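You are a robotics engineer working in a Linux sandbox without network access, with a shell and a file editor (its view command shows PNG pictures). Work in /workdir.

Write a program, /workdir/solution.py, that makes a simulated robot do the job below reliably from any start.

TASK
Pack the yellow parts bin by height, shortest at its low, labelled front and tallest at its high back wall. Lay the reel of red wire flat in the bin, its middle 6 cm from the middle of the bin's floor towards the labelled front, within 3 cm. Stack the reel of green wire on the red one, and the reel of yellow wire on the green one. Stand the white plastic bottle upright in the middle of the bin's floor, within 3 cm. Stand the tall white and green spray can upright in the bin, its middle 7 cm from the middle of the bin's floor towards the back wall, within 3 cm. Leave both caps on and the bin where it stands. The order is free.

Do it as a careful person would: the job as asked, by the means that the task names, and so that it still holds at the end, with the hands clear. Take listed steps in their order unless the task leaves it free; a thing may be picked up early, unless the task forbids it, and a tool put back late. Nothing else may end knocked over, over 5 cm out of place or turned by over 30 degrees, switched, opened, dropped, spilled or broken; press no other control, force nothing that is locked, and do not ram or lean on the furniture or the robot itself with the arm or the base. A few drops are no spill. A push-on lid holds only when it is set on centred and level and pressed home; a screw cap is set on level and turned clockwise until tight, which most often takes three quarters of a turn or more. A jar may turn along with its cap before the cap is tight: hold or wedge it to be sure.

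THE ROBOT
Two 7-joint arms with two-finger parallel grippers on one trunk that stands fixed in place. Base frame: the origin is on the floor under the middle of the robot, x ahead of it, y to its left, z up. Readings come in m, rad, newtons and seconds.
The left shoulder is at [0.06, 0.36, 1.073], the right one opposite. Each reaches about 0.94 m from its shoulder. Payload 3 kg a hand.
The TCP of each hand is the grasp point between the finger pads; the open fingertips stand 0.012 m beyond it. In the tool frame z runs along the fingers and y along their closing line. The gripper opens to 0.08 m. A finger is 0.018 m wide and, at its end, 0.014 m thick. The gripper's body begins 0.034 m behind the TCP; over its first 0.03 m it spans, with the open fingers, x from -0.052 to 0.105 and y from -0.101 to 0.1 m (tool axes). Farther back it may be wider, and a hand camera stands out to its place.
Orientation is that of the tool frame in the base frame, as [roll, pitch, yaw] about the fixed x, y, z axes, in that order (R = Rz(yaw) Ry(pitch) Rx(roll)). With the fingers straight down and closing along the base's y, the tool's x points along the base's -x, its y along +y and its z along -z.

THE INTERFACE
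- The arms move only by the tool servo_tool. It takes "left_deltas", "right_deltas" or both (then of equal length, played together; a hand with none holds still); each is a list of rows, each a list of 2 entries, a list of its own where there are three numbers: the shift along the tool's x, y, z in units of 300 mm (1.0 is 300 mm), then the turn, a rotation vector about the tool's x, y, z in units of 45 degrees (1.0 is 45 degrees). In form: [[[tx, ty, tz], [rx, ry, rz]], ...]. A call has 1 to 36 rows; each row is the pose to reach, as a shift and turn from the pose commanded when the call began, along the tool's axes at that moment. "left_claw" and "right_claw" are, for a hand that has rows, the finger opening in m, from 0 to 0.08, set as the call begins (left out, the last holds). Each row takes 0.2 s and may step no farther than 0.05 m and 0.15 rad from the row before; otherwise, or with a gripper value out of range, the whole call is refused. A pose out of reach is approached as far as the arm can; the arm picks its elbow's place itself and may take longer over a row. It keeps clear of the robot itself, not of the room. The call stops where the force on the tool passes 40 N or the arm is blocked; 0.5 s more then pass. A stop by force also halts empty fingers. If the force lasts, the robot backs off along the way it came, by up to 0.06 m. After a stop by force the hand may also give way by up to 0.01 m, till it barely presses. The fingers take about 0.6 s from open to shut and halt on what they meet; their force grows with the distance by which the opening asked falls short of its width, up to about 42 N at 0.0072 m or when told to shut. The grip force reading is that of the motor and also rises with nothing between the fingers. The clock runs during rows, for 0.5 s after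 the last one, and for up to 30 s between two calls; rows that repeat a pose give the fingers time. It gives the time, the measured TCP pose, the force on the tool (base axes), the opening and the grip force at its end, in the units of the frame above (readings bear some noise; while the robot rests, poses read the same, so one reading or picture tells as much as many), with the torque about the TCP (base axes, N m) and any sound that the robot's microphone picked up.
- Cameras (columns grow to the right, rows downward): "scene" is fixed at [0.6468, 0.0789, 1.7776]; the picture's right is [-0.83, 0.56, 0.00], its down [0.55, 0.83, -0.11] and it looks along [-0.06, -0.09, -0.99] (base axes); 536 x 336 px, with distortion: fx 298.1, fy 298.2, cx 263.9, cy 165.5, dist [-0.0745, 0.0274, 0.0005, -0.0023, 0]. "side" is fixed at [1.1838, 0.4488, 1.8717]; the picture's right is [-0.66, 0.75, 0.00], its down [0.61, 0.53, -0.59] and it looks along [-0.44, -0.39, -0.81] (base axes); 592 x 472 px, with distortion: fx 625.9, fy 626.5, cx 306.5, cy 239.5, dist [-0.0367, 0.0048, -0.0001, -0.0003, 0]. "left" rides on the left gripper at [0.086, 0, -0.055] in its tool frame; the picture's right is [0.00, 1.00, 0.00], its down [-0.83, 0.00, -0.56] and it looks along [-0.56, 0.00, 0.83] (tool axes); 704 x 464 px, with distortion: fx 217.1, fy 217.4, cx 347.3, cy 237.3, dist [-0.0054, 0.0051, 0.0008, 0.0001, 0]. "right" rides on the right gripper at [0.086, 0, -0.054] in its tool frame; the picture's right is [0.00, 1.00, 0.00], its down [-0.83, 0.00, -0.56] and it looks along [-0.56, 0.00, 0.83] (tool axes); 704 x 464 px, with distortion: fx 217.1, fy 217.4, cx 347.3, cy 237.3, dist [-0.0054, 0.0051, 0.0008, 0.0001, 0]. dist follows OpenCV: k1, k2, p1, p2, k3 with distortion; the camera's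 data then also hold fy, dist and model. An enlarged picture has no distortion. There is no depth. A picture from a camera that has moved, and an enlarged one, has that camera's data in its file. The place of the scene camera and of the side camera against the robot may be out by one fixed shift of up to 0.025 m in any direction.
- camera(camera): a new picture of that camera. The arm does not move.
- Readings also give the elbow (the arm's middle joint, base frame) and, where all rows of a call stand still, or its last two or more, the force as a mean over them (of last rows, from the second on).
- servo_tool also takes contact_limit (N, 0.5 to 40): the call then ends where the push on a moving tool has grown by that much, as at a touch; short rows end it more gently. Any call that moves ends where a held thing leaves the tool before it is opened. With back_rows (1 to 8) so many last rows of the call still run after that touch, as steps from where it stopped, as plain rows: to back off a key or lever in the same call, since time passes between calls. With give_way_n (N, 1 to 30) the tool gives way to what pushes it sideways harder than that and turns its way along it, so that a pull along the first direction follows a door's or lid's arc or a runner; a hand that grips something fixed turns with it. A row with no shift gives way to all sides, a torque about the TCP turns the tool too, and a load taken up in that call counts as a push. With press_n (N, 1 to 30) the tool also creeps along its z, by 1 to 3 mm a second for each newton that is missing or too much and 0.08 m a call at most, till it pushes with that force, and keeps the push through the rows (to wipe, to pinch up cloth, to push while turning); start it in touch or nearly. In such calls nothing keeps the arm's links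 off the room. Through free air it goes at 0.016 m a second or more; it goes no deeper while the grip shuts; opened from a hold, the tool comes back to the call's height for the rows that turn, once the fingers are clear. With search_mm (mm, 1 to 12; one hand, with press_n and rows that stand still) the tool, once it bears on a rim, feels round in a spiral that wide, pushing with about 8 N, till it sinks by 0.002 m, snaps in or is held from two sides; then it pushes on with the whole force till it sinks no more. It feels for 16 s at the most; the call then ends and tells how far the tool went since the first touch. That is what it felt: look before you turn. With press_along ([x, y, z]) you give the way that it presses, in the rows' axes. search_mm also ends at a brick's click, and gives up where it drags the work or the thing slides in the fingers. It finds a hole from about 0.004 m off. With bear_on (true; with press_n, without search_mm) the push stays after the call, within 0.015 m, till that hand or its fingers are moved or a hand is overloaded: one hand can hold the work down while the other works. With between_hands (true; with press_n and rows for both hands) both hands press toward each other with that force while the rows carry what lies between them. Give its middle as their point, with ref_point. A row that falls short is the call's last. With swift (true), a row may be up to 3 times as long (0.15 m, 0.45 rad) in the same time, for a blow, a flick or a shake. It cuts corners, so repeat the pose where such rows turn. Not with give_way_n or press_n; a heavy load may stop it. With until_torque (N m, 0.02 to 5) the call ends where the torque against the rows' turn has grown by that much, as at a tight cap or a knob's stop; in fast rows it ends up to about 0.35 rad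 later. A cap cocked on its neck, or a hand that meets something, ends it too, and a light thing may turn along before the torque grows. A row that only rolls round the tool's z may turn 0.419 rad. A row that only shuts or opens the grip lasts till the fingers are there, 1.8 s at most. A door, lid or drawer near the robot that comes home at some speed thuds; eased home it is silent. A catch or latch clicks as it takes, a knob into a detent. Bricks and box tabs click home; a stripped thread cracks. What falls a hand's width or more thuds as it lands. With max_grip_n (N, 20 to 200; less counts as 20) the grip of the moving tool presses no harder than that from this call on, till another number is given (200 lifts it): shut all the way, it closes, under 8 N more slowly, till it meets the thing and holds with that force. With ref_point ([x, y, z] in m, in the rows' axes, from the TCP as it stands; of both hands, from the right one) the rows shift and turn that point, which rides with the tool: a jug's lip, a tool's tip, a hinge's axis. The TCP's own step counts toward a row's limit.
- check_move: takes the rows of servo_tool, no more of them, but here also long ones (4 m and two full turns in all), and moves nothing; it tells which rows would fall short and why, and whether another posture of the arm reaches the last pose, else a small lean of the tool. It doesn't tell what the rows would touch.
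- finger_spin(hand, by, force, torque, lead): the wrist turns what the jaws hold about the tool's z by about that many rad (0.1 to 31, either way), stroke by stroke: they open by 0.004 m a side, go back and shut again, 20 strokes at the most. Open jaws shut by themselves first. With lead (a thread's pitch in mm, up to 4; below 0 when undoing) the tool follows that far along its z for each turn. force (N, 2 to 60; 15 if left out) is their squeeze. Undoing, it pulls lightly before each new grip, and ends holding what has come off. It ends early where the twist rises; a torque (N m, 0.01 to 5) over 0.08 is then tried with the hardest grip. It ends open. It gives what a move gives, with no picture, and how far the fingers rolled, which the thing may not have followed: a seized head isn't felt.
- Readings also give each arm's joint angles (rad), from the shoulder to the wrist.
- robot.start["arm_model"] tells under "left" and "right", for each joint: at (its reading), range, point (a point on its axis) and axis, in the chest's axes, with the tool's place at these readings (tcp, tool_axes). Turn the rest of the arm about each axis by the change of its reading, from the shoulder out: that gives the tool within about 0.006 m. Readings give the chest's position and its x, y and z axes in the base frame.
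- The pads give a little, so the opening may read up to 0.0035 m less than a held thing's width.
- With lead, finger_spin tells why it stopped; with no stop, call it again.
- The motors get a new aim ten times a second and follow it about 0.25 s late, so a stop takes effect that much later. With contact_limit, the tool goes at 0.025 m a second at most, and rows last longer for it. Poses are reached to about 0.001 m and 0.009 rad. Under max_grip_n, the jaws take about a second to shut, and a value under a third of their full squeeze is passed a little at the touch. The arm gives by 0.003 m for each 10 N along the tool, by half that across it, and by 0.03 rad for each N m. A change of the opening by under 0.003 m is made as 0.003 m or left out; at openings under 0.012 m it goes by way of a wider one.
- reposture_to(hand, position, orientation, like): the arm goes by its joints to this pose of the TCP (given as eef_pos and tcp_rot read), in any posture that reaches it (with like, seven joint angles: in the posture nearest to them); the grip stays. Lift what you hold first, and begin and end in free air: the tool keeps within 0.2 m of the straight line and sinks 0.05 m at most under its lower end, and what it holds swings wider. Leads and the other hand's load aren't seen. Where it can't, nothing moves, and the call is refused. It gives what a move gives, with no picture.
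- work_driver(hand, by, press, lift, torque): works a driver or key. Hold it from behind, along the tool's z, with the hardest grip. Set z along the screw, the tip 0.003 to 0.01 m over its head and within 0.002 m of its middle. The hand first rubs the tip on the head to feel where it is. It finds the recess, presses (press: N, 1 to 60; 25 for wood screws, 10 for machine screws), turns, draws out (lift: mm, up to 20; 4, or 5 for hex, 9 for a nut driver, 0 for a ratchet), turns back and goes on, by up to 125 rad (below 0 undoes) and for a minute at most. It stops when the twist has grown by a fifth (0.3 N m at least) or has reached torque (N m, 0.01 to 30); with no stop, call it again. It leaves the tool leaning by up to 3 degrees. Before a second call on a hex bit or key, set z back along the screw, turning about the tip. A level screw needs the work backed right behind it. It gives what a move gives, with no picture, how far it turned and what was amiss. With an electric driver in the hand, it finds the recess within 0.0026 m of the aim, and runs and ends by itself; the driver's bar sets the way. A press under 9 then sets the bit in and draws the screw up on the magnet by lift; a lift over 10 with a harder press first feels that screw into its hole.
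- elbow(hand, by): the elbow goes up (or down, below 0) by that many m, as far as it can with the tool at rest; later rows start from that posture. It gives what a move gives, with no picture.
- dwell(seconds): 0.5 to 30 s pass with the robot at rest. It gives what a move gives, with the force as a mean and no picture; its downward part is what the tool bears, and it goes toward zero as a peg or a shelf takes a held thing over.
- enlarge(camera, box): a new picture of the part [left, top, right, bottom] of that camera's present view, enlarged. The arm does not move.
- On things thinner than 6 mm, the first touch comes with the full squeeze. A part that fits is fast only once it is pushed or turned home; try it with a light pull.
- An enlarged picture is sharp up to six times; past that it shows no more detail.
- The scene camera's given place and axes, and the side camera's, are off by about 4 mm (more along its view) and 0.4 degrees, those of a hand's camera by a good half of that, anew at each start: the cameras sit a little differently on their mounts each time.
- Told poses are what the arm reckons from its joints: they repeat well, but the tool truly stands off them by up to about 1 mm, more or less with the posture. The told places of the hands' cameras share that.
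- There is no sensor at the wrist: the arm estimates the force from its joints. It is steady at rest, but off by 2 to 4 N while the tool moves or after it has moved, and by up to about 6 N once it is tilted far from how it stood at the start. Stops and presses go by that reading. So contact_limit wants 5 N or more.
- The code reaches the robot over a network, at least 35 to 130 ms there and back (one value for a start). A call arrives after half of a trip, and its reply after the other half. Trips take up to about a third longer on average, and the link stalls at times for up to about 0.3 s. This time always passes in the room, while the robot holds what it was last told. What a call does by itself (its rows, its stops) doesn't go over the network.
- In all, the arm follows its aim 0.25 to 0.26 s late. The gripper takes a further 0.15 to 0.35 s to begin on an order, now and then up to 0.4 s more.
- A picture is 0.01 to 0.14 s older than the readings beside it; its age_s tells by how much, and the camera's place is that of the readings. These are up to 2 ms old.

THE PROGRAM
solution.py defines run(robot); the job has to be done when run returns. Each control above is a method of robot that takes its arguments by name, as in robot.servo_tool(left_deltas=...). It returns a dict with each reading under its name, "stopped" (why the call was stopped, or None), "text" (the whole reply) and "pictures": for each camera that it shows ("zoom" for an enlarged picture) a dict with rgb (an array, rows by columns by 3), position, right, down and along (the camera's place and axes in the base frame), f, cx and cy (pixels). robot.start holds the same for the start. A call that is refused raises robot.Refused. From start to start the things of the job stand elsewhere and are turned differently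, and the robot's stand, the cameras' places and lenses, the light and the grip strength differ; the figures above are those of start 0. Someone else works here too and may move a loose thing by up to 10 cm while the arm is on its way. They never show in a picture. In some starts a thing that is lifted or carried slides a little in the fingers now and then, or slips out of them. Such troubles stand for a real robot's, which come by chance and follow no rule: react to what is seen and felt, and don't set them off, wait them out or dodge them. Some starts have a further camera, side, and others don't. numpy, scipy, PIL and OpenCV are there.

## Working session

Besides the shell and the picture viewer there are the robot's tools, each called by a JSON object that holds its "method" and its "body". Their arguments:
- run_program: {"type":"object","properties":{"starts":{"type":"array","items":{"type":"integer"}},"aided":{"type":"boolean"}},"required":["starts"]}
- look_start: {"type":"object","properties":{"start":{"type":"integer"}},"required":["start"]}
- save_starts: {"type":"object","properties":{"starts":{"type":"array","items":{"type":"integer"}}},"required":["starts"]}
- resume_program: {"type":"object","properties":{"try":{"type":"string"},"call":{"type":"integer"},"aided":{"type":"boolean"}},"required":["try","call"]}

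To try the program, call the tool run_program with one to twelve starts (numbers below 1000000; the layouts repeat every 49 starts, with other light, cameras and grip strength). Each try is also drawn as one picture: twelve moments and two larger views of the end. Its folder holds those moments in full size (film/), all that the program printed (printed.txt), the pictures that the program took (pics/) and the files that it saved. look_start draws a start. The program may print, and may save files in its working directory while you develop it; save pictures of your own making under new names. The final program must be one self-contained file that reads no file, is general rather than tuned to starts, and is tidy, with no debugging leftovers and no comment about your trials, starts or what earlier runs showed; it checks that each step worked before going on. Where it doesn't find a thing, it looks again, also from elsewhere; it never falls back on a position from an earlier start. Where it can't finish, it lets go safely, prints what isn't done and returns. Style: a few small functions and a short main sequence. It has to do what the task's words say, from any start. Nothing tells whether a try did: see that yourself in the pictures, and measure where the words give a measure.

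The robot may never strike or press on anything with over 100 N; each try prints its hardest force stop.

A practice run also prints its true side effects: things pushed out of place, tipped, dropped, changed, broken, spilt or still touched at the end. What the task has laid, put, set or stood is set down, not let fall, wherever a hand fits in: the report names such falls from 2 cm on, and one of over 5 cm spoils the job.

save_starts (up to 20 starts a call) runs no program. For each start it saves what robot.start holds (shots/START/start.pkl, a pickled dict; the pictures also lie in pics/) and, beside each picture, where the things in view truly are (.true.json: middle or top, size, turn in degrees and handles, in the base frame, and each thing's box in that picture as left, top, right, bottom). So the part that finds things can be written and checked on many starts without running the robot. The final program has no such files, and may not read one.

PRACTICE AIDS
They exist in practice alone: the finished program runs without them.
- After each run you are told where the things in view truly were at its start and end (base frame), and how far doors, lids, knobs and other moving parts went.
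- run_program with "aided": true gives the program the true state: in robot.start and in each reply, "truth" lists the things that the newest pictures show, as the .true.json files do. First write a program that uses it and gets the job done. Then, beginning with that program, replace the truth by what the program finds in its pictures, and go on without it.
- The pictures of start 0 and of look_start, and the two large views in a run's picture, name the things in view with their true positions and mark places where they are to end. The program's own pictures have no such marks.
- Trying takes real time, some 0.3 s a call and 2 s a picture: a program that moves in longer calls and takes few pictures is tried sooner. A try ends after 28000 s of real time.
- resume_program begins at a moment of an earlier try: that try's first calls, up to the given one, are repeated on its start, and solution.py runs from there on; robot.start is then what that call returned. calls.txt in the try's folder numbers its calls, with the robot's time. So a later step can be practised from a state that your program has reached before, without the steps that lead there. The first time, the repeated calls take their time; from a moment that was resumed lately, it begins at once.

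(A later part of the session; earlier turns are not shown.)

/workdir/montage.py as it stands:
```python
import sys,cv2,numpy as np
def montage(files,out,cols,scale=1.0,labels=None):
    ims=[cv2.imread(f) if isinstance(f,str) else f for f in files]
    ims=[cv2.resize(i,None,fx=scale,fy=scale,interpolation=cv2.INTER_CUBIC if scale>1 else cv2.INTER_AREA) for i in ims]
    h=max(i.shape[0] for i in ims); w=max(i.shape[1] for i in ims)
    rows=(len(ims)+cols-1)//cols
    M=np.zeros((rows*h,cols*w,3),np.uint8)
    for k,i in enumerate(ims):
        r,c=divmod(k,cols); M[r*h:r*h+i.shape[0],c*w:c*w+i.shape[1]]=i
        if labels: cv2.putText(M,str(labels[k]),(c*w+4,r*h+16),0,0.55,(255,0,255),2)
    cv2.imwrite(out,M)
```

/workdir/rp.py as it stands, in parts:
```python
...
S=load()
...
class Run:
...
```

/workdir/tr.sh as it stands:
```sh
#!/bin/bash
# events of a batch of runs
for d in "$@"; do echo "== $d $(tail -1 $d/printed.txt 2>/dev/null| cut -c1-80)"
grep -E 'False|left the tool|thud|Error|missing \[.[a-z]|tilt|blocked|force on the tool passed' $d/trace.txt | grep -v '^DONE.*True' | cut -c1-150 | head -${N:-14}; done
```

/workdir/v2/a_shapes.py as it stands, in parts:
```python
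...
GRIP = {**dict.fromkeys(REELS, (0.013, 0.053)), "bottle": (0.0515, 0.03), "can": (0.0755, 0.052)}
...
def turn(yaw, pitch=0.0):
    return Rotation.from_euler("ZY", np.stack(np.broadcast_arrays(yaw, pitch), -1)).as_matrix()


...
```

{"method": "run_program", "body": {"starts": [49,51,52,53,54,57,58,86], "aided": true}}

```text
start 49: the program ran to its end; ended at 186 s after 89 calls; force stops 0; side effects: none; picture: runs/010_start49/film.png
truly, at the start (base frame, m): red wire reel middle [0.657, -0.211, 0.772], turned -4.0 degrees; parts bin top [0.71, 0.1, 0.764], turned -90.0 degrees; green wire reel middle [0.652, -0.123, 0.772], turned 44.0 degrees; yellow wire reel middle [0.673, 0.321, 0.772], turned -167.0 degrees; alcohol bottle middle [0.715, -0.049, 0.818], turned -176.0 degrees; activator can middle [0.68, -0.398, 0.837], turned 15.0 degrees; can cap middle [0.68, -0.398, 0.92], turned 15.0 degrees; lid middle [0.715, -0.049, 0.87], turned -176.0 degrees; parts bin middle [0.71, 0.1, 0.822], turned -90.0 degrees; radio aerial middle [0.873, 0.223, 0.859], turned to 0.6 degrees (shut -45.0, open 3.0); motor lead middle [0.897, 0.285, 0.863], turned to -0.0 degrees (shut 0.0, open 60.0); video lead middle [0.949, 0.311, 0.935], turned to 0.0 degrees (shut -50.0, open 50.0); cooling fan middle [0.95, 0.347, 0.946], turned to 0.0 degrees (shut 0.0, open 360.0); video loom middle [0.937, 0.299, 0.898], turned to -0.0 degrees (shut -25.0, open 25.0); battery socket middle [0.921, 0.257, 0.869], turned to 0.0 degrees (shut -25.0, open 0.0); cab door middle [0.891, 0.392, 0.862], turned to 0.0 degrees (shut 0.0, open 65.0)
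truly, at the end (base frame, m): red wire reel middle [0.66, 0.085, 0.776], turned -3.0 degrees; parts bin top [0.71, 0.1, 0.764], turned -90.0 degrees; green wire reel middle [0.659, 0.085, 0.8], turned 125.0 degrees; yellow wire reel middle [0.659, 0.085, 0.824], turned -156.0 degrees; alcohol bottle middle [0.719, 0.098, 0.822], turned -95.0 degrees; activator can middle [0.779, 0.095, 0.841], turned 65.0 degrees
truly, parts that move: radio aerial turns from -45 (shut) to 3 (open) degrees: 0.6 at the start, 0.6 to 0.6 on the way, 0.6 at the end; motor lead turns from 0 (shut) to 60 (open) degrees: -0 at the start, -0 to -0 on the way, -0 at the end; video lead turns from -50 (shut) to 50 (open) degrees: 0 at the start, 0 to 0 on the way, 0 at the end; cooling fan turns from 0 (shut) to 360 (open) degrees: 0 at the start, 0 to 0 on the way, 0 at the end; video loom turns from -25 (shut) to 25 (open) degrees: -0 at the start, -0 to -0 on the way, -0 at the end; battery socket turns from -25 (shut) to 0 (open) degrees: 0 at the start, 0 to 0 on the way, 0 at the end; cab door turns from 0 (shut) to 65 (open) degrees: 0 at the start, 0 to 0 on the way, 0 at the end; video aerial turns from -50 (shut) to 50 (open) degrees: 0 at the start, 0 to 0 on the way, 0 at the end
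The bin is packed.

start 51: the program ran to its end; ended at 456 s after 207 calls; force stops 0; side effects: none; picture: runs/010_start51/film.png
truly, at the start (base frame, m): red wire reel middle [0.69, -0.3, 0.772], turned -90.0 degrees; parts bin top [0.757, -0.058, 0.764], turned -92.0 degrees; green wire reel middle [0.69, -0.18, 0.772], turned -90.0 degrees; yellow wire reel middle [0.737, 0.265, 0.772], turned 93.0 degrees; alcohol bottle middle [0.756, -0.251, 0.818], turned -85.0 degrees; activator can middle [0.747, -0.406, 0.837], turned 19.0 degrees; can cap middle [0.747, -0.406, 0.92], turned 19.0 degrees; lid middle [0.756, -0.251, 0.87], turned -85.0 degrees; parts bin middle [0.757, -0.058, 0.822], turned -92.0 degrees
truly, at the end (base frame, m): red wire reel middle [0.705, -0.073, 0.776], turned 179.0 degrees; parts bin top [0.757, -0.058, 0.764], turned -92.0 degrees; green wire reel middle [0.71, -0.075, 0.8], turned 127.0 degrees; yellow wire reel middle [0.708, -0.075, 0.824], turned 102.0 degrees; alcohol bottle middle [0.767, -0.061, 0.822], turned -88.0 degrees; activator can middle [0.827, -0.062, 0.841], turned 28.0 degrees
truly, parts that move: cab door turns from 0 (shut) to 65 (open) degrees: 0 at the start, 0 to 0 on the way, 0 at the end; truck camera turns from 0 (shut) to 48 (open) degrees: -0 at the start, -0 to -0 on the way, -0 at the end; cooling fan turns from 0 (shut) to 360 (open) degrees: 0 at the start, 0 to 0 on the way, 0 at the end; radio aerial turns from -45 (shut) to 3 (open) degrees: 0.6 at the start, 0.6 to 0.6 on the way, 0.6 at the end; motor lead turns from 0 (shut) to 60 (open) degrees: -0 at the start, -0 to -0 on the way, -0 at the end; video lead turns from -50 (shut) to 50 (open) degrees: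 0 at the start, 0 to 0 on the way, 0 at the end; video loom turns from -25 (shut) to 25 (open) degrees: -0 at the start, -0 to -0 on the way, -0 at the end; battery socket turns from -25 (shut) to 0 (open) degrees: 0 at the start, 0 to 0 on the way, 0 at the end
The bin is packed.

start 52: the program ran to its end; ended at 954 s after 482 calls; force stops 1, the hardest at 46 N; side effects: activator tipped; alcohol tipped; activator/cap on the floor; activator/cap was pushed out of place; activator/cap came off; activator/cap was dropped, not set down; picture: runs/010_start52/film.png
truly, at the start (base frame, m): red wire reel middle [0.64, -0.26, 0.772], turned -176.0 degrees; parts bin top [0.696, 0.102, 0.764], turned -34.0 degrees; green wire reel middle [0.622, -0.096, 0.772], turned -22.0 degrees; yellow wire reel middle [0.647, 0.359, 0.772], turned -154.0 degrees; alcohol bottle middle [0.719, -0.189, 0.818], turned -123.0 degrees; activator can middle [0.571, -0.243, 0.837], turned 176.0 degrees; can cap middle [0.571, -0.243, 0.92], turned 176.0 degrees; lid middle [0.719, -0.189, 0.87], turned -123.0 degrees; parts bin middle [0.696, 0.102, 0.822], turned -34.0 degrees; radio aerial middle [0.873, 0.223, 0.859], turned to 0.6 degrees (shut -45.0, open 3.0); motor lead middle [0.897, 0.285, 0.863], turned to -0.0 degrees (shut 0.0, open 60.0); cab door middle [0.891, 0.392, 0.862], turned to 0.0 degrees (shut 0.0, open 65.0); battery socket middle [0.921, 0.257, 0.869], turned to 0.0 degrees (shut -25.0, open 0.0); video lead middle [0.949, 0.311, 0.935], turned to 0.0 degrees (shut -50.0, open 50.0); video loom middle [0.937, 0.299, 0.898], turned to -0.0 degrees (shut -25.0, open 25.0); cooling fan middle [0.95, 0.347, 0.946], turned to 0.0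 degrees (shut 0.0, open 360.0)
truly, at the end (base frame, m): red wire reel middle [0.66, 0.07, 0.776], turned -153.0 degrees; parts bin top [0.699, 0.104, 0.764], turned -33.0 degrees; green wire reel middle [0.662, 0.075, 0.8], turned -98.0 degrees; yellow wire reel middle [0.66, 0.074, 0.824], turned -168.0 degrees; alcohol bottle middle [0.728, 0.144, 0.785], turned 139.0 degrees; activator can middle [0.711, -0.45, 0.786], turned 38.0 degrees; spray button middle [0.658, -0.381, 0.786], slid to -0.0 (shut 0.0, open 0.003)
truly, parts that move: radio aerial turns from -45 (shut) to 3 (open) degrees: 0.6 at the start, 0.6 to 0.6 on the way, 0.6 at the end; motor lead turns from 0 (shut) to 60 (open) degrees: -0 at the start, -0 to -0 on the way, -0 at the end; cab door turns from 0 (shut) to 65 (open) degrees: 0 at the start, 0 to 0 on the way, 0 at the end; battery socket turns from -25 (shut) to 0 (open) degrees: 0 at the start, 0 to 0 on the way, 0 at the end; video lead turns from -50 (shut) to 50 (open) degrees: 0 at the start, 0 to 0 on the way, 0 at the end; video loom turns from -25 (shut) to 25 (open) degrees: -0 at the start, -0 to -0 on the way, -0 at the end; cooling fan turns from 0 (shut) to 360 (open) degrees: 0 at the start, 0 to 0 on the way, 0 at the end; truck camera turns from 0 (shut) to 48 (open) degrees: -0 at the start, -0 to -0 on the way, -0 at the end
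Not done: bottle, can

start 53: the program ran to its end; ended at 191 s after 89 calls; force stops 0; side effects: none; picture: runs/010_start53/film.png
truly, at the start (base frame, m): red wire reel middle [0.631, -0.288, 0.772], turned 158.0 degrees; parts bin top [0.701, 0.013, 0.764], turned -85.0 degrees; green wire reel middle [0.634, -0.198, 0.772], turned -57.0 degrees; yellow wire reel middle [0.661, 0.225, 0.772], turned -45.0 degrees; alcohol bottle middle [0.729, -0.366, 0.818], turned -134.0 degrees; activator can middle [0.733, -0.135, 0.837], turned -173.0 degrees; lid middle [0.729, -0.366, 0.87], turned -134.0 degrees; can cap middle [0.733, -0.135, 0.92], turned -173.0 degrees; parts bin middle [0.701, 0.013, 0.822], turned -85.0 degrees; radio aerial middle [0.873, 0.173, 0.859], turned to 0.6 degrees (shut -45.0, open 3.0); motor lead middle [0.897, 0.235, 0.863], turned to -0.0 degrees (shut 0.0, open 60.0); battery socket middle [0.921, 0.207, 0.869], turned to 0.0 degrees (shut -25.0, open 0.0); video lead middle [0.949, 0.261, 0.935], turned to 0.0 degrees (shut -50.0, open 50.0); video loom middle [0.937, 0.249, 0.898], turned to -0.0 degrees (shut -25.0, open 25.0); cooling fan middle [0.95, 0.297, 0.946], turned to 0.0 degrees (shut 0.0, open 360.0); rear wheel middle [0.882, 0.218, 0.796], turned to 0.0 degrees (shut 0.0, open 360.0)
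truly, at the end (base frame, m): red wire reel middle [0.649, -0.006, 0.776], turned 112.0 degrees; green wire reel middle [0.654, -0.007, 0.8], turned 29.0 degrees; yellow wire reel middle [0.654, -0.007, 0.824], turned -61.0 degrees; alcohol bottle middle [0.708, 0.012, 0.822], turned -80.0 degrees; activator can middle [0.77, 0.019, 0.841], turned -168.0 degrees
truly, parts that move: radio aerial turns from -45 (shut) to 3 (open) degrees: 0.6 at the start, 0.6 to 0.6 on the way, 0.6 at the end; motor lead turns from 0 (shut) to 60 (open) degrees: -0 at the start, -0 to -0 on the way, -0 at the end; battery socket turns from -25 (shut) to 0 (open) degrees: 0 at the start, 0 to 0 on the way, 0 at the end; video lead turns from -50 (shut) to 50 (open) degrees: 0 at the start, 0 to 0 on the way, 0 at the end; video loom turns from -25 (shut) to 25 (open) degrees: -0 at the start, -0 to -0 on the way, -0 at the end; cooling fan turns from 0 (shut) to 360 (open) degrees: 0 at the start, 0 to 0 on the way, 0 at the end; rear wheel turns from 0 (shut) to 360 (open) degrees: 0 at the start, 0 to 0 on the way, 0 at the end; truck camera turns from 0 (shut) to 48 (open) degrees: -0 at the start, -0 to -0 on the way, -0 at the end
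The bin is packed.

start 54: the program ran to its end; ended at 193 s after 89 calls; force stops 0; side effects: none; picture: runs/010_start54/film.png
truly, at the start (base frame, m): red wire reel middle [0.616, -0.235, 0.772], turned 95.0 degrees; parts bin top [0.66, 0.1, 0.764], turned -90.0 degrees; green wire reel middle [0.64, -0.125, 0.772], turned 67.0 degrees; yellow wire reel middle [0.604, 0.325, 0.772], turned 37.0 degrees; alcohol bottle middle [0.736, -0.032, 0.818], turned -102.0 degrees; activator can middle [0.693, -0.259, 0.837], turned -170.0 degrees; can cap middle [0.693, -0.259, 0.92], turned -170.0 degrees; parts bin middle [0.66, 0.1, 0.822], turned -90.0 degrees; radio aerial middle [0.823, 0.223, 0.859], turned to 0.6 degrees (shut -45.0, open 3.0); lid middle [0.736, -0.032, 0.87], turned -102.0 degrees; motor lead middle [0.847, 0.285, 0.863], turned to -0.0 degrees (shut 0.0, open 60.0); battery socket middle [0.871, 0.257, 0.869], turned to 0.0 degrees (shut -25.0, open 0.0); rear wheel middle [0.832, 0.268, 0.796], turned to 0.0 degrees (shut 0.0, open 360.0); cab door middle [0.841, 0.392, 0.862], turned to 0.0 degrees (shut 0.0, open 65.0); video loom middle [0.887, 0.299, 0.898], turned to -0.0 degrees (shut -25.0, open 25.0); video lead middle [0.899, 0.311, 0.935], turned to 0.0 degrees (shut -50.0, open 50.0)
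truly, at the end (base frame, m): red wire reel middle [0.609, 0.086, 0.776], turned 65.0 degrees; parts bin top [0.66, 0.1, 0.764], turned -90.0 degrees; green wire reel middle [0.614, 0.085, 0.8], turned 67.0 degrees; yellow wire reel middle [0.61, 0.082, 0.824], turned 6.0 degrees; alcohol bottle middle [0.669, 0.101, 0.822], turned -82.0 degrees; activator can middle [0.731, 0.101, 0.841], turned -150.0 degrees
truly, parts that move: radio aerial turns from -45 (shut) to 3 (open) degrees: 0.6 at the start, 0.6 to 0.6 on the way, 0.6 at the end; motor lead turns from 0 (shut) to 60 (open) degrees: -0 at the start, -0 to -0 on the way, -0 at the end; battery socket turns from -25 (shut) to 0 (open) degrees: 0 at the start, 0 to 0 on the way, 0 at the end; rear wheel turns from 0 (shut) to 360 (open) degrees: 0 at the start, 0 to 0 on the way, 0 at the end; cab door turns from 0 (shut) to 65 (open) degrees: 0 at the start, 0 to 0 on the way, 0 at the end; video loom turns from -25 (shut) to 25 (open) degrees: -0 at the start, -0 to -0 on the way, -0 at the end; video lead turns from -50 (shut) to 50 (open) degrees: 0 at the start, 0 to 0 on the way, 0 at the end; cooling fan turns from 0 (shut) to 360 (open) degrees: 0 at the start, 0 to 0 on the way, 0 at the end
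The bin is packed.

start 57: the program ran to its end; ended at 265 s after 121 calls; force stops 0; side effects: none; picture: runs/010_start57/film.png
truly, at the start (base frame, m): red wire reel middle [0.685, -0.241, 0.772], turned -133.0 degrees; parts bin top [0.76, 0.1, 0.764], turned -90.0 degrees; green wire reel middle [0.681, -0.098, 0.772], turned 111.0 degrees; yellow wire reel middle [0.721, 0.276, 0.772], turned 169.0 degrees; alcohol bottle middle [0.84, -0.145, 0.818], turned -164.0 degrees; activator can middle [0.838, -0.367, 0.837], turned -80.0 degrees; parts bin middle [0.76, 0.1, 0.822], turned -90.0 degrees; radio aerial middle [0.923, 0.223, 0.859], turned to 0.6 degrees (shut -45.0, open 3.0); lid middle [0.84, -0.145, 0.87], turned -164.0 degrees; motor lead middle [0.947, 0.285, 0.863], turned to -0.0 degrees (shut 0.0, open 60.0); can cap middle [0.838, -0.367, 0.92], turned -80.0 degrees; battery socket middle [0.971, 0.257, 0.869], turned to 0.0 degrees (shut -25.0, open 0.0); rear wheel middle [0.932, 0.268, 0.796], turned to 0.0 degrees (shut 0.0, open 360.0); video loom middle [0.987, 0.299, 0.898], turned to -0.0 degrees (shut -25.0, open 25.0); video lead middle [0.999, 0.311, 0.935], turned to 0.0 degrees (shut -50.0, open 50.0); cab door middle [0.941, 0.392, 0.862], turned to 0.0 degrees (shut 0.0, open 65.0)
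truly, at the end (base frame, m): red wire reel middle [0.71, 0.117, 0.776], turned -21.0 degrees; parts bin top [0.76, 0.1, 0.764], turned -90.0 degrees; green wire reel middle [0.714, 0.116, 0.8], turned -178.0 degrees; yellow wire reel middle [0.712, 0.118, 0.824], turned 150.0 degrees; alcohol bottle middle [0.772, 0.102, 0.822], turned -83.0 degrees; activator can middle [0.834, 0.101, 0.841], turned -49.0 degrees
truly, parts that move: radio aerial turns from -45 (shut) to 3 (open) degrees: 0.6 at the start, 0.6 to 0.6 on the way, 0.6 at the end; motor lead turns from 0 (shut) to 60 (open) degrees: -0 at the start, -0 to -0 on the way, -0 at the end; battery socket turns from -25 (shut) to 0 (open) degrees: 0 at the start, 0 to 0 on the way, 0 at the end; rear wheel turns from 0 (shut) to 360 (open) degrees: 0 at the start, 0 to 0 on the way, 0 at the end; video loom turns from -25 (shut) to 25 (open) degrees: -0 at the start, -0 to -0 on the way, -0 at the end; video lead turns from -50 (shut) to 50 (open) degrees: 0 at the start, 0 to 0 on the way, 0 at the end; cab door turns from 0 (shut) to 65 (open) degrees: 0 at the start, 0 to 0 on the way, 0 at the end; cooling fan turns from 0 (shut) to 360 (open) degrees: 0 at the start, 0 to 0 on the way, 0 at the end
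The bin is packed.

start 58: the program ran to its end; ended at 193 s after 90 calls; force stops 0; side effects: none; picture: runs/010_start58/film.png
truly, at the start (base frame, m): red wire reel middle [0.59, -0.25, 0.772], turned -90.0 degrees; parts bin top [0.661, 0.064, 0.764], turned -171.0 degrees; green wire reel middle [0.59, -0.13, 0.772], turned -90.0 degrees; yellow wire reel middle [0.639, 0.353, 0.772], turned 2.0 degrees; alcohol bottle middle [0.708, -0.182, 0.818], turned -71.0 degrees; activator can middle [0.566, -0.329, 0.837], turned -10.0 degrees; can cap middle [0.566, -0.329, 0.92], turned -10.0 degrees; radio aerial middle [0.823, 0.173, 0.859], turned to 0.6 degrees (shut -45.0, open 3.0); motor lead middle [0.847, 0.236, 0.863], turned to -0.0 degrees (shut 0.0, open 60.0); battery socket middle [0.871, 0.207, 0.869], turned to 0.0 degrees (shut -25.0, open 0.0); parts bin middle [0.661, 0.064, 0.822], turned -171.0 degrees; video lead middle [0.899, 0.261, 0.935], turned to 0.0 degrees (shut -50.0, open 50.0); video loom middle [0.887, 0.249, 0.898], turned to -0.0 degrees (shut -25.0, open 25.0); cooling fan middle [0.9, 0.297, 0.946], turned to 0.0 degrees (shut 0.0, open 360.0); video aerial middle [0.917, 0.298, 0.961], turned to 0.0 degrees (shut -50.0, open 50.0); rear wheel middle [0.831, 0.218, 0.796], turned to 0.0 degrees (shut 0.0, open 360.0)
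truly, at the end (base frame, m): red wire reel middle [0.665, 0.118, 0.776], turned -30.0 degrees; parts bin top [0.661, 0.064, 0.764], turned -171.0 degrees; green wire reel middle [0.669, 0.117, 0.8], turned -82.0 degrees; yellow wire reel middle [0.669, 0.116, 0.824], turned -18.0 degrees; alcohol bottle middle [0.661, 0.055, 0.822], turned 7.0 degrees; activator can middle [0.671, -0.008, 0.841], turned 19.0 degrees
truly, parts that move: radio aerial turns from -45 (shut) to 3 (open) degrees: 0.6 at the start, 0.6 to 0.6 on the way, 0.6 at the end; motor lead turns from 0 (shut) to 60 (open) degrees: -0 at the start, -0 to -0 on the way, -0 at the end; battery socket turns from -25 (shut) to 0 (open) degrees: 0 at the start, 0 to 0 on the way, 0 at the end; video lead turns from -50 (shut) to 50 (open) degrees: 0 at the start, 0 to 0 on the way, 0 at the end; video loom turns from -25 (shut) to 25 (open) degrees: -0 at the start, -0 to -0 on the way, -0 at the end; cooling fan turns from 0 (shut) to 360 (open) degrees: 0 at the start, 0 to 0 on the way, 0 at the end; video aerial turns from -50 (shut) to 50 (open) degrees: 0 at the start, 0 to 0 on the way, 0 at the end; rear wheel turns from 0 (shut) to 360 (open) degrees: 0 at the start, 0 to 0 on the way, 0 at the end
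The bin is packed.

start 86: the program ran to its end; ended at 1400 s after 440 calls; force stops 0; side effects: none; picture: runs/010_start86/film.png
truly, at the start (base frame, m): red wire reel middle [0.706, -0.27, 0.772], turned -144.0 degrees; parts bin top [0.743, 0.087, 0.764], turned -118.0 degrees; green wire reel middle [0.689, -0.108, 0.772], turned -118.0 degrees; yellow wire reel middle [0.724, 0.333, 0.772], turned -158.0 degrees; alcohol bottle middle [0.816, -0.127, 0.818], turned -2.0 degrees; activator can middle [0.838, -0.283, 0.837], turned -176.0 degrees; parts bin middle [0.743, 0.087, 0.822], turned -118.0 degrees; lid middle [0.816, -0.127, 0.87], turned -2.0 degrees; radio aerial middle [0.923, 0.223, 0.859], turned to 0.6 degrees (shut -45.0, open 3.0); can cap middle [0.838, -0.283, 0.92], turned -176.0 degrees; motor lead middle [0.947, 0.286, 0.863], turned to -0.0 degrees (shut 0.0, open 60.0); cab door middle [0.941, 0.392, 0.862], turned to 0.0 degrees (shut 0.0, open 65.0); battery socket middle [0.971, 0.257, 0.869], turned to 0.0 degrees (shut -25.0, open 0.0); video lead middle [0.999, 0.311, 0.935], turned to 0.0 degrees (shut -50.0, open 50.0); video loom middle [0.987, 0.299, 0.898], turned to -0.0 degrees (shut -25.0, open 25.0); cooling fan middle [1.0, 0.347, 0.946], turned to 0.0 degrees (shut 0.0, open 360.0)
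truly, at the end (base frame, m): red wire reel middle [0.82, -0.51, 0.772], turned 151.0 degrees; parts bin top [0.743, 0.087, 0.764], turned -118.0 degrees; green wire reel middle [0.689, -0.108, 0.772], turned -118.0 degrees; yellow wire reel middle [0.724, 0.333, 0.772], turned -158.0 degrees; alcohol bottle middle [0.816, -0.127, 0.818], turned -2.0 degrees; activator can middle [0.838, -0.283, 0.837], turned -176.0 degrees
truly, parts that move: radio aerial turns from -45 (shut) to 3 (open) degrees: 0.6 at the start, 0.6 to 0.6 on the way, 0.6 at the end; motor lead turns from 0 (shut) to 60 (open) degrees: -0 at the start, -0 to -0 on the way, -0 at the end; cab door turns from 0 (shut) to 65 (open) degrees: 0 at the start, 0 to 0 on the way, 0 at the end; battery socket turns from -25 (shut) to 0 (open) degrees: 0 at the start, 0 to 0 on the way, 0 at the end; video lead turns from -50 (shut) to 50 (open) degrees: 0 at the start, 0 to 0 on the way, 0 at the end; video loom turns from -25 (shut) to 25 (open) degrees: -0 at the start, -0 to -0 on the way, -0 at the end; cooling fan turns from 0 (shut) to 360 (open) degrees: 0 at the start, 0 to 0 on the way, 0 at the end; rear wheel turns from 0 (shut) to 360 (open) degrees: 0 at the start, 0 to 0 on the way, 0 at the end
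Not done: red reel, green reel, yellow reel, bottle, can
```

```bash
cd /workdir && ./tr.sh runs/010_start{49,51,53,54,57,58}; echo; grep -E '^(PLAN|DONE|SURV)|LOOK False|left the|thud|passed|blocked' runs/010_start52/trace.txt | cut -c1-170 | head -48; echo; grep -E '^(PLAN)' runs/010_start86/trace.txt | cut -c1-140 | head -4
```

```text
== runs/010_start49 The bin is packed.
== runs/010_start51 The bin is packed.
  LOOK False gre 248,562
DONE green reel False gre 248,562 true [0.69, -0.18, 0.772, 0.0, 0.0]
  LOOK False gre 243,556
DONE green reel False gre 243,556 true [0.69, -0.18, 0.772, 0.0, 0.0]
  LOOK False yel 0,-0
DONE yellow reel False yel 0,-0 true [0.797, 0.411, 0.772, 0.0, 192.0]
  LOOK False gre 0,0
DONE green reel False gre 0,0 true [0.69, -0.18, 0.772, 0.0, 0.0]
  LOOK False gre 0,1
DONE green reel False gre 0,1 true [0.69, -0.18, 0.772, 0.0, 0.0]
== runs/010_start53 The bin is packed.
== runs/010_start54 The bin is packed.
== runs/010_start57 The bin is packed.
  LOOK False red 2,-1
DONE red reel False red 2,-1 true [0.685, -0.241, 0.772, 0.0, -43.0]
== runs/010_start58 The bin is packed.

SURVEY 18s missing [] doubted ((),): red 1,1 | gre -1,-0 | yel -2,1 | bot 2,1 a-1 | can 1,2 | bin 2,0 a-1
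PLAN red reel 2s -> ('red reel', 'right', [0.641, -0.259, 0.785, 5.236, 0.838], [0.7, -0.41, 0.785, 3.926, 0.84])
DONE red reel True red -2,-0 true [0.701, -0.41, 0.772, 0.0, 199.0]
PLAN red reel 1s -> ('red reel', 'right', [0.699, -0.41, 0.785, 2.443, 0.367], [0.68, 0.053, 0.807, 2.355, 0.37])
    32 t80 r rows16 [0.694, -0.269, 0.889] gap 0.0000 stopped in row 6 (right hand): the held thing left the tool; the commanded pose is now the measured  
DONE red reel False red -2,-97 true [0.702, -0.311, 0.772, 0.0, 210.0]
SURVEY 9s missing [] doubted (('red reel',),): red -0,0 | gre -1,-0 | yel -2,1 | bot 2,1 a-1 | can 1,2 | bin 2,0 a-1
PLAN red reel 1s -> ('red reel', 'right', [0.702, -0.311, 0.785, 4.363, 0.367], [0.657, 0.069, 0.807, 5.846, 0.37])
DONE red reel True red -0,0 true [0.656, 0.069, 0.776, 0.0, -64.0]
PLAN green reel 2s -> ('green reel', 'right', [0.621, -0.096, 0.785, 4.887, 0.175], [0.652, 0.072, 0.813, 5.846, 0.17])
  LOOK False gre -18,79
DONE green reel False gre -18,79 true [0.639, -0.175, 0.772, 0.0, 68.0]
SURVEY 10s missing [] doubted ((),): red -0,0 | gre 0,1 | yel -2,1 | bot 2,1 a-1 | can 1,2 | bin 2,0 a-1
PLAN green reel 3s -> ('green reel', 'right', [0.639, -0.174, 0.785, 1.92, 0.576], [0.68, -0.35, 0.785, 0.959, 0.58])
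DONE green reel True gre 1,1 true [0.679, -0.352, 0.772, 0.0, 15.0]
PLAN green reel 1s -> ('green reel', 'right', [0.68, -0.351, 0.785, 6.109, 0.367], [0.659, 0.073, 0.813, 5.671, 0.37])
DONE green reel True gre -1,-1 true [0.658, 0.074, 0.8, 0.0, -10.0]
PLAN yellow reel 1s -> ('yellow reel', 'left', [0.645, 0.36, 0.785, 6.109, 0.175], [0.657, 0.073, 0.837, 5.846, 0.17])
DONE yellow reel True yel -0,-2 true [0.656, 0.073, 0.824, 0.0, -80.0]
PLAN bottle 1s -> ('bottle', 'right', [0.721, -0.188, 0.87, 1.745, -0.175], [0.703, 0.11, 0.874, 6.369, -0.17])
DONE bottle True bot 5,1 a8 true [0.701, 0.109, 0.823, 0.0, 232.0]
PLAN can 1s -> ('can', 'right', [0.572, -0.241, 0.927, 2.269, 0.576], [0.739, 0.161, 0.931, 3.228, 0.58])
    138 t314 r rows4 [0.742, 0.163, 0.985] gap 0.0516 stopped in row 4 (right hand): the force on the tool passed its limit at 46 N (the readings are from 
DONE can False can 6,3 true [0.565, -0.244, 0.853, 2.0, 259.0]
SURVEY 47s missing [] doubted ((),): red -4,-1 | gre -5,-2 | yel -4,-3 | bot -0,-4,8 a13 tilt 95/90.0 | can 8,5 | bin -1,-2 a-2
PLAN bottle 3s -> ('can', 'right', [0.571, -0.241, 0.927, 4.538, 0.367], [0.7, -0.33, 0.927, 4.45, 0.37])
DONE can False can -1,0 true [0.563, -0.246, 0.852, 0.0, 259.0]
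SURVEY 1s missing [] doubted ((),): red -4,-1 | gre -5,-2 | yel -4,-3 | bot 1,1,8 a4 tilt 97/90.0 | can -1,0 | bin -1,-2 a-2
PLAN bottle 3s -> ('can', 'right', [0.562, -0.246, 0.927, 2.967, 0.576], [0.68, -0.35, 0.927, 1.657, 0.58])
DONE can True can 0,2 true [0.68, -0.351, 0.852, 0.0, 184.0]
PLAN bottle 3s -> ('can', 'right', [0.68, -0.349, 0.927, 1.745, -0.576], [0.8, -0.45, 0.927, 1.483, -0.58])
  LOOK False can -0,5
DONE can False can -0,5 true [0.68, -0.351, 0.852, 0.0, 184.0]
SURVEY 1s missing [] doubted ((),): red -4,-1 | gre -5,-2 | yel -4,-3 | bot 2,1,8 a-3 tilt 98/90.0 | can -0,5 | bin -1,-2 a-2
PLAN bottle 3s -> ('can', 'right', [0.68, -0.346, 0.927, 2.443, 0.367], [0.68, -0.19, 0.927, 2.704, 0.37])
DONE can True can -1,1 true [0.682, -0.194, 0.852, 0.0, 199.0]
PLAN bottle 3s -> ('can', 'right', [0.681, -0.193, 0.927, 2.094, -0.175], [0.8, -0.39, 0.927, 1.832, -0.17])
DONE can True can -1,4 true [0.8, -0.395, 0.852, 0.0, 184.0]
PLAN bottle 2s -> ('can', 'right', [0.799, -0.391, 0.927, 2.618, 0.367], [0.72, -0.25, 0.927, 2.879, 0.37])
  LOOK False can -22,28
DONE can False can -22,28 true [0.742, -0.278, 0.852, 0.0, 198.0]
SURVEY 18s missing [] doubted ((),): red -4,-1 | gre -5,-2 | yel -4,-3 | bot 2,2,8 a-4 tilt 98/90.0 | can 2,-1 | bin -1,-2 a-2
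PLAN bottle 3s -> ('can', 'right', [0.744, -0.279, 0.927, 2.094, -0.349], [0.66, -0.41, 0.927, 1.832, -0.35])
DONE can True can -1,3 true [0.661, -0.415, 0.852, 0.0, 183.0]
PLAN bottle 3s -> ('can', 'right', [0.66, -0.412, 0.927, 1.745, -0.349], [0.78, -0.51, 0.927, 1.657, -0.35])
  LOOK False can -1,4
DONE can False can -1,4 true [0.661, -0.415, 0.852, 0.0, 183.0]
SURVEY 1s missing [] doubted ((),): red -4,-1 | gre -5,-2 | yel -4,-3 | bot 2,1,8 a-6 tilt 99/90.0 | can -1,4 | bin -1,-2 a-2

PLAN red reel 18s -> ('red reel', 'right', [0.705, -0.269, 0.785, 0.175, -0.576], [0.7, -0.43, 0.785, 6.156, -0.58])
PLAN red reel 21s -> ('red reel', 'right', [0.7, -0.431, 0.785, 0.0, -0.576], [0.82, -0.53, 0.785, 6.156, -0.58])
PLAN red reel 25s -> ('red reel', 'right', [0.821, -0.531, 0.785, 0.0, -0.576], [0.72, -0.41, 0.785, 6.331, -0.58])
PLAN red reel 11s -> ('red reel', 'right', [0.822, -0.53, 0.785, 5.76, -0.576], [0.72, -0.41, 0.785, 5.981, -0.58])
```

View /workdir/runs/010_start52/film.png

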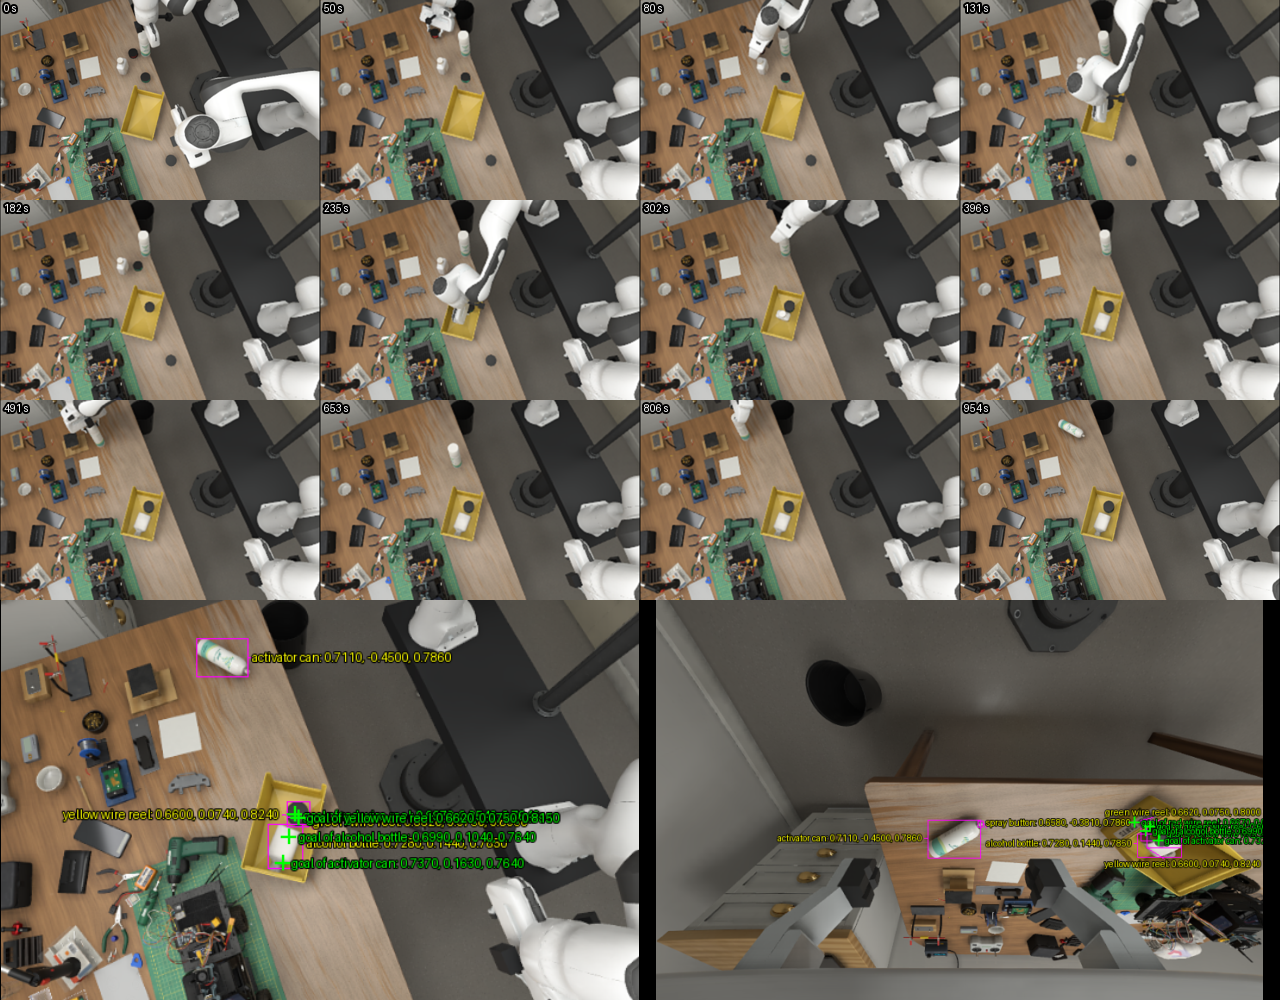

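```bash
cd /workdir && grep -n "PLAN bottle 1s" -A 44 runs/010_start52/trace.txt | cut -c1-150 | head -46; python - <<'EOF'
from rp import *
R=Run('010_start52')
for i in range(126,146):
    st=R.states[i]; w=R.worlds[i]
    print(i,R.log[i][0][:6],np.round(st['right_eef_pos'],3),np.round(st['right_force'],0),np.round(st['right_torque'],1),'can',np.round(w['can'][:4],3),'bot',np.round(w['bottle'][:4],3), 'truth' in R.log[i][2] and len(R.log[i][2]['truth']))
EOF
```

```text
119:PLAN bottle 1s -> ('bottle', 'right', [0.721, -0.188, 0.87, 1.745, -0.175], [0.703, 0.11, 0.874, 6.369, -0.17])
120-    116 t272 l rows11 [0.418, 0.449, 1.12] gap 0.0799  
121-    117 t277 r rows14 [0.719, -0.189, 1.02] gap 0.0459  
122-  LOOK True bot -1,4 a3
123-    119 t281 r rows10 [0.718, -0.186, 0.921] gap 0.0459  
124-  LOOK True bot -1,3 a2
125-    121 t284 r rows6 [0.718, -0.186, 0.87] gap 0.0459  
126-  LOOK True bot -1,4 a-2
127-    123 t286 r rows4 [0.718, -0.186, 0.871] gap 0.0300  
128-    124 t290 r rows15 [0.702, 0.11, 0.961] gap 0.0300  
129-    125 t291 r rows3 [0.702, 0.11, 0.895] gap 0.0300  
130-    126 t293 r rows9 [0.704, 0.11, 0.875] gap 0.0300 stopped in row 9 (right hand): the force on the tool changed by as much as was asked; the com
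131-    127 t295 r rows4 [0.703, 0.11, 0.875] gap 0.0390  
132-    128 t296 r rows4 [0.704, 0.11, 1.02] gap 0.0390  
133-  LOOK True bot 5,1 a8
134-DONE bottle True bot 5,1 a8 true [0.701, 0.109, 0.823, 0.0, 232.0]
135-PLAN can 1s -> ('can', 'right', [0.572, -0.241, 0.927, 2.269, 0.576], [0.739, 0.161, 0.931, 3.228, 0.58])
136-    130 t302 r rows18 [0.572, -0.241, 1.018] gap 0.0680  
137-  LOOK True can -0,2
138-    132 t304 r rows5 [0.569, -0.241, 0.977] gap 0.0680  
139-  LOOK True can -0,2
140-    134 t307 r rows5 [0.572, -0.241, 0.927] gap 0.0680  
141-  LOOK True can -0,2
142-    136 t308 r rows4 [0.572, -0.241, 0.927] gap 0.0515  
143-    137 t312 r rows14 [0.737, 0.162, 1.068] gap 0.0512  
144-    138 t314 r rows4 [0.742, 0.163, 0.985] gap 0.0516 stopped in row 4 (right hand): the force on the tool passed its limit at 46 N (the readings 
145-    139 t315 r rows3 [0.741, 0.164, 1.092] gap 0.0516  
146-    140 t318 r rows10 [0.572, -0.241, 1.092] gap 0.0516  
147-    141 t319 r rows4 [0.572, -0.243, 0.947] gap 0.0516  
148-    142 t320 r rows9 [0.572, -0.242, 0.938] gap 0.0516 stopped in row 5 (right hand): the force on the tool changed by as much as was asked; the c
149-    143 t322 r rows4 [0.572, -0.242, 0.938] gap 0.0606  
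150-DONE can False can 6,3 true [0.565, -0.244, 0.853, 2.0, 259.0]
151-    144 t323 r rows2 [0.572, -0.242, 1.019] gap 0.0606  
152-    145 t328 r rows18 [0.63, -0.4, 1.151] gap 0.0796  
153-    146 t329 l rows5 [0.631, 0.399, 1.15] gap 0.0799  
154-    149 t331 r rows6 [0.631, -0.14, 1.15] gap 0.0796  
155-    150 t334 l rows6 [0.63, 0.142, 1.15] gap 0.0799  
156-    153 t336 r rows9 [0.421, -0.45, 1.12] gap 0.0796  
157-    154 t337 l rows2 [0.667, 0.102, 1.15] gap 0.0799  
158-SURVEY 47s missing [] doubted ((),): red -4,-1 | gre -5,-2 | yel -4,-3 | bot -0,-4,8 a13 tilt 95/90.0 | can 8,5 | bin -1,-2 a-2
159-PLAN bottle 3s -> ('can', 'right', [0.571, -0.241, 0.927, 4.538, 0.367], [0.7, -0.33, 0.927, 4.45, 0.37])
160-    156 t370 l rows10 [0.423, 0.45, 1.118] gap 0.0799  
161-    157 t374 r rows14 [0.571, -0.242, 1.02] gap 0.0677  
162-  LOOK True can -1,0
163-DONE can False can -1,0 true [0.563, -0.246, 0.852, 0.0, 259.0]
126 servo_ [0.704 0.11  0.875] [ 0.  0. -0.] [-0.2  0.1 -0.1] can [ 0.571 -0.243  0.852  0.   ] bot [0.701 0.109 0.823 0.   ] 16
127 servo_ [0.703 0.11  0.875] [-1.  0. -1.] [-0.1 -0.  -0. ] can [ 0.571 -0.243  0.852  0.   ] bot [0.701 0.109 0.823 0.   ] 16
128 servo_ [0.704 0.11  1.02 ] [ 0.  0. -2.] [-0.   0.1  0. ] can [ 0.571 -0.243  0.852  0.   ] bot [0.701 0.109 0.823 0.   ] 16
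129 camera [0.704 0.11  1.02 ] [ 0.  0. -2.] [-0.   0.1  0. ] can [ 0.571 -0.243  0.852  0.   ] bot [0.701 0.109 0.823 0.   ] 16
130 servo_ [ 0.572 -0.241  1.018] [ 1.  1. -3.] [-0.3  0.  -0.3] can [ 0.571 -0.243  0.852  0.   ] bot [0.701 0.109 0.823 0.   ] 11
131 camera [ 0.572 -0.241  1.018] [ 1.  1. -3.] [-0.3  0.  -0.3] can [ 0.571 -0.243  0.852  0.   ] bot [0.701 0.109 0.823 0.   ] 11
132 servo_ [ 0.569 -0.241  0.977] [-1. -0. -1.] [-0.1 -0.  -0.1] can [ 0.571 -0.243  0.852  0.   ] bot [0.701 0.109 0.823 0.   ] 11
133 camera [ 0.569 -0.241  0.977] [-1. -0. -1.] [-0.1 -0.  -0.1] can [ 0.571 -0.243  0.852  0.   ] bot [0.701 0.109 0.823 0.   ] 11
134 servo_ [ 0.572 -0.241  0.927] [-0.  0. -2.] [-0.3 -0.1 -0.2] can [ 0.571 -0.243  0.852  0.   ] bot [0.701 0.109 0.823 0.   ] 12
135 camera [ 0.572 -0.241  0.927] [-0.  0. -2.] [-0.3 -0.1 -0.2] can [ 0.571 -0.243  0.852  0.   ] bot [0.701 0.109 0.823 0.   ] 12
136 servo_ [ 0.572 -0.241  0.927] [-0.  0. -2.] [-0.3 -0.  -0.2] can [ 0.571 -0.243  0.853  0.   ] bot [0.701 0.109 0.823 0.   ] 12
137 servo_ [0.737 0.162 1.068] [ 0. -0. -4.] [-0.  -0.1 -0.2] can [0.741 0.148 0.971 0.14 ] bot [0.732 0.152 0.817 0.838] 16
138 servo_ [0.742 0.163 0.985] [-1. -0. -3.] [ 0.   0.1 -0.1] can [0.744 0.159 0.9   0.   ] bot [0.728 0.144 0.786 1.571] 16
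139 servo_ [0.741 0.164 1.092] [-2. -0. -5.] [-0.  -0.3 -0. ] can [0.744 0.159 1.007 0.   ] bot [0.728 0.144 0.786 1.571] 16
140 servo_ [ 0.572 -0.241  1.092] [-1.  2. -4.] [-0.3 -0.2 -0.2] can [ 0.567 -0.242  1.007  0.   ] bot [0.728 0.144 0.786 1.571] 7
141 servo_ [ 0.572 -0.243  0.947] [-0.  0. -3.] [-0.  -0.  -0.2] can [ 0.567 -0.246  0.862  0.   ] bot [0.728 0.144 0.786 1.571] 11
142 servo_ [ 0.572 -0.242  0.938] [-2. -2. -2.] [ 0.  -0.2 -0. ] can [ 0.567 -0.244  0.854  0.   ] bot [0.728 0.144 0.786 1.571] 11
143 servo_ [ 0.572 -0.242  0.938] [-2. -2. -2.] [ 0.  -0.2 -0. ] can [ 0.565 -0.244  0.853  0.   ] bot [0.728 0.144 0.786 1.571] 11
144 servo_ [ 0.572 -0.242  1.019] [-1. -0. -4.] [-0.1 -0.  -0.2] can [ 0.563 -0.246  0.852  0.   ] bot [0.728 0.144 0.786 1.571] 10
145 servo_ [ 0.63  -0.4    1.151] [-1.  0. -2.] [ 0.   0.1 -0.2] can [ 0.563 -0.246  0.852  0.   ] bot [0.728 0.144 0.786 1.571] 7
```

```bash
cd /workdir && python - <<'EOF'
from rp import *
import glob
R=Run('010_start52')
for i in (136,137,138,139,143):
    print(i,np.round(R.states[i]['right_eef_pos'],3),R.states[i]['right_grip_force'],[(t['name'],t['centre'],t['tilt']) for t in R.log[i][2]['truth'] if t['name'] in('can cap','activator can')])
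# slides: load relative to the TCP over all carries
for d in sorted(glob.glob('runs/009*')+glob.glob('runs/010*')):
    R=Run(d[5:]); base=None; out=[]
    for i,(c,kw,r) in enumerate(R.log):
        if c!='servo_tool': continue
        h='left' if 'left_deltas' in kw else 'right'; g=r[h+'_finger_gap']; p=np.array(r[h+'_eef_pos']); w=R.worlds[i]
        if kw.get(h+'_claw')==0: n=min(S.ORDER,key=lambda n:np.linalg.norm(w[n][:3]+(0,0,S.GRIP[n][0])-p)); base=(n,(w[n][:3]-p)@S.turn(R.states[i][h+'_tcp_rot'][2]),i); k=0; continue
        if base and (h+'_claw' in kw or g<.01):
            if g<.01: out.append(f'{base[0][:3]}@{i} LOST')
            base=None
        if base:
            d3=(w[base[0]][:3]-p)@S.turn(r[h+'_tcp_rot'][2])-base[1]; k+=1
            if k==2 and (abs(d3).max()>.004 or w[base[0]][3]): out.append(f'{base[0][:3]}@{i} {(d3*1000).round().astype(int).tolist()} t{np.degrees(w[base[0]][3]):.0f}')
    print(d[5:],'; '.join(out))
EOF
grep -E '^(PLAN|DONE|SURV)|LOOK False|left the|thud|passed|blocked' runs/010_start52/trace.txt | cut -c1-170 | tail -22 | head -14
```

```text
136 [ 0.572 -0.241  0.927] 36.6 [('activator can', [0.571, -0.243, 0.838], 0), ('can cap', [0.572, -0.242, 0.92], 0)]
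137 [0.737 0.162 1.068] 36.9 [('activator can', [0.741, 0.148, 0.956], 8), ('can cap', [0.739, 0.159, 1.038], 8)]
138 [0.742 0.163 0.985] 28.9 [('activator can', [0.744, 0.159, 0.885], 2), ('can cap', [0.743, 0.162, 0.968], 2)]
139 [0.741 0.164 1.092] 36.4 [('activator can', [0.744, 0.159, 0.992], 2), ('can cap', [0.743, 0.162, 1.074], 2)]
143 [ 0.572 -0.242  0.938] 0.3 [('activator can', [0.565, -0.244, 0.838], 2), ('can cap', [0.567, -0.244, 0.921], 2)]
009_start1 gre@56 LOST
009_start29 
010_start49 
010_start51 
010_start52 red@32 LOST; can@138 [1, -3, -11] t0; can@238 [23, -11, -19] t8; can@431 LOST; can@452 [60, 7, -72] t90
010_start53 
010_start54 
010_start57 
010_start58 
010_start86 
DONE can True can 3,1 true [0.756, -0.432, 0.852, 0.0, 183.0]
PLAN bottle 3s -> ('can', 'right', [0.759, -0.431, 0.927, 5.76, -0.175], [0.62, -0.51, 0.927, 5.671, -0.17])
DONE can True can 2,-1 true [0.617, -0.507, 0.852, 0.0, 178.0]
PLAN bottle 3s -> ('can', 'right', [0.619, -0.508, 0.927, 1.047, 0.0], [0.78, -0.51, 0.927, 1.133, 0.0])
DONE can True can 2,5 true [0.778, -0.515, 0.852, 0.0, 183.0]
PLAN bottle 3s -> ('can', 'right', [0.78, -0.51, 0.927, 1.396, -0.838], [0.62, -0.51, 0.927, 6.893, -0.84])
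DONE can True can 5,6 true [0.619, -0.512, 0.852, 0.0, 138.0]
PLAN bottle 3s -> ('can', 'right', [0.624, -0.506, 0.927, 4.712, -0.175], [0.76, -0.43, 0.927, 4.799, -0.17])
DONE can True can -1,-1 true [0.76, -0.428, 0.852, 0.0, 143.0]
PLAN bottle 3s -> ('can', 'right', [0.759, -0.429, 0.927, 3.142, 0.576], [0.64, -0.53, 0.927, 2.879, 0.58])
DONE can True can -1,2 true [0.642, -0.531, 0.852, 0.0, 129.0]
PLAN bottle 3s -> ('can', 'right', [0.641, -0.529, 0.927, 6.109, 0.0], [0.8, -0.53, 0.927, 6.195, 0.0])
    430 t837 r rows5 [0.8, -0.531, 0.947] gap 0.0231 stopped in row 5 (right hand): the held thing left the tool; the commanded pose is now the measured  
DONE can False can -113,-1 true [0.759, -0.53, 0.852, 0.0, 128.0]
```

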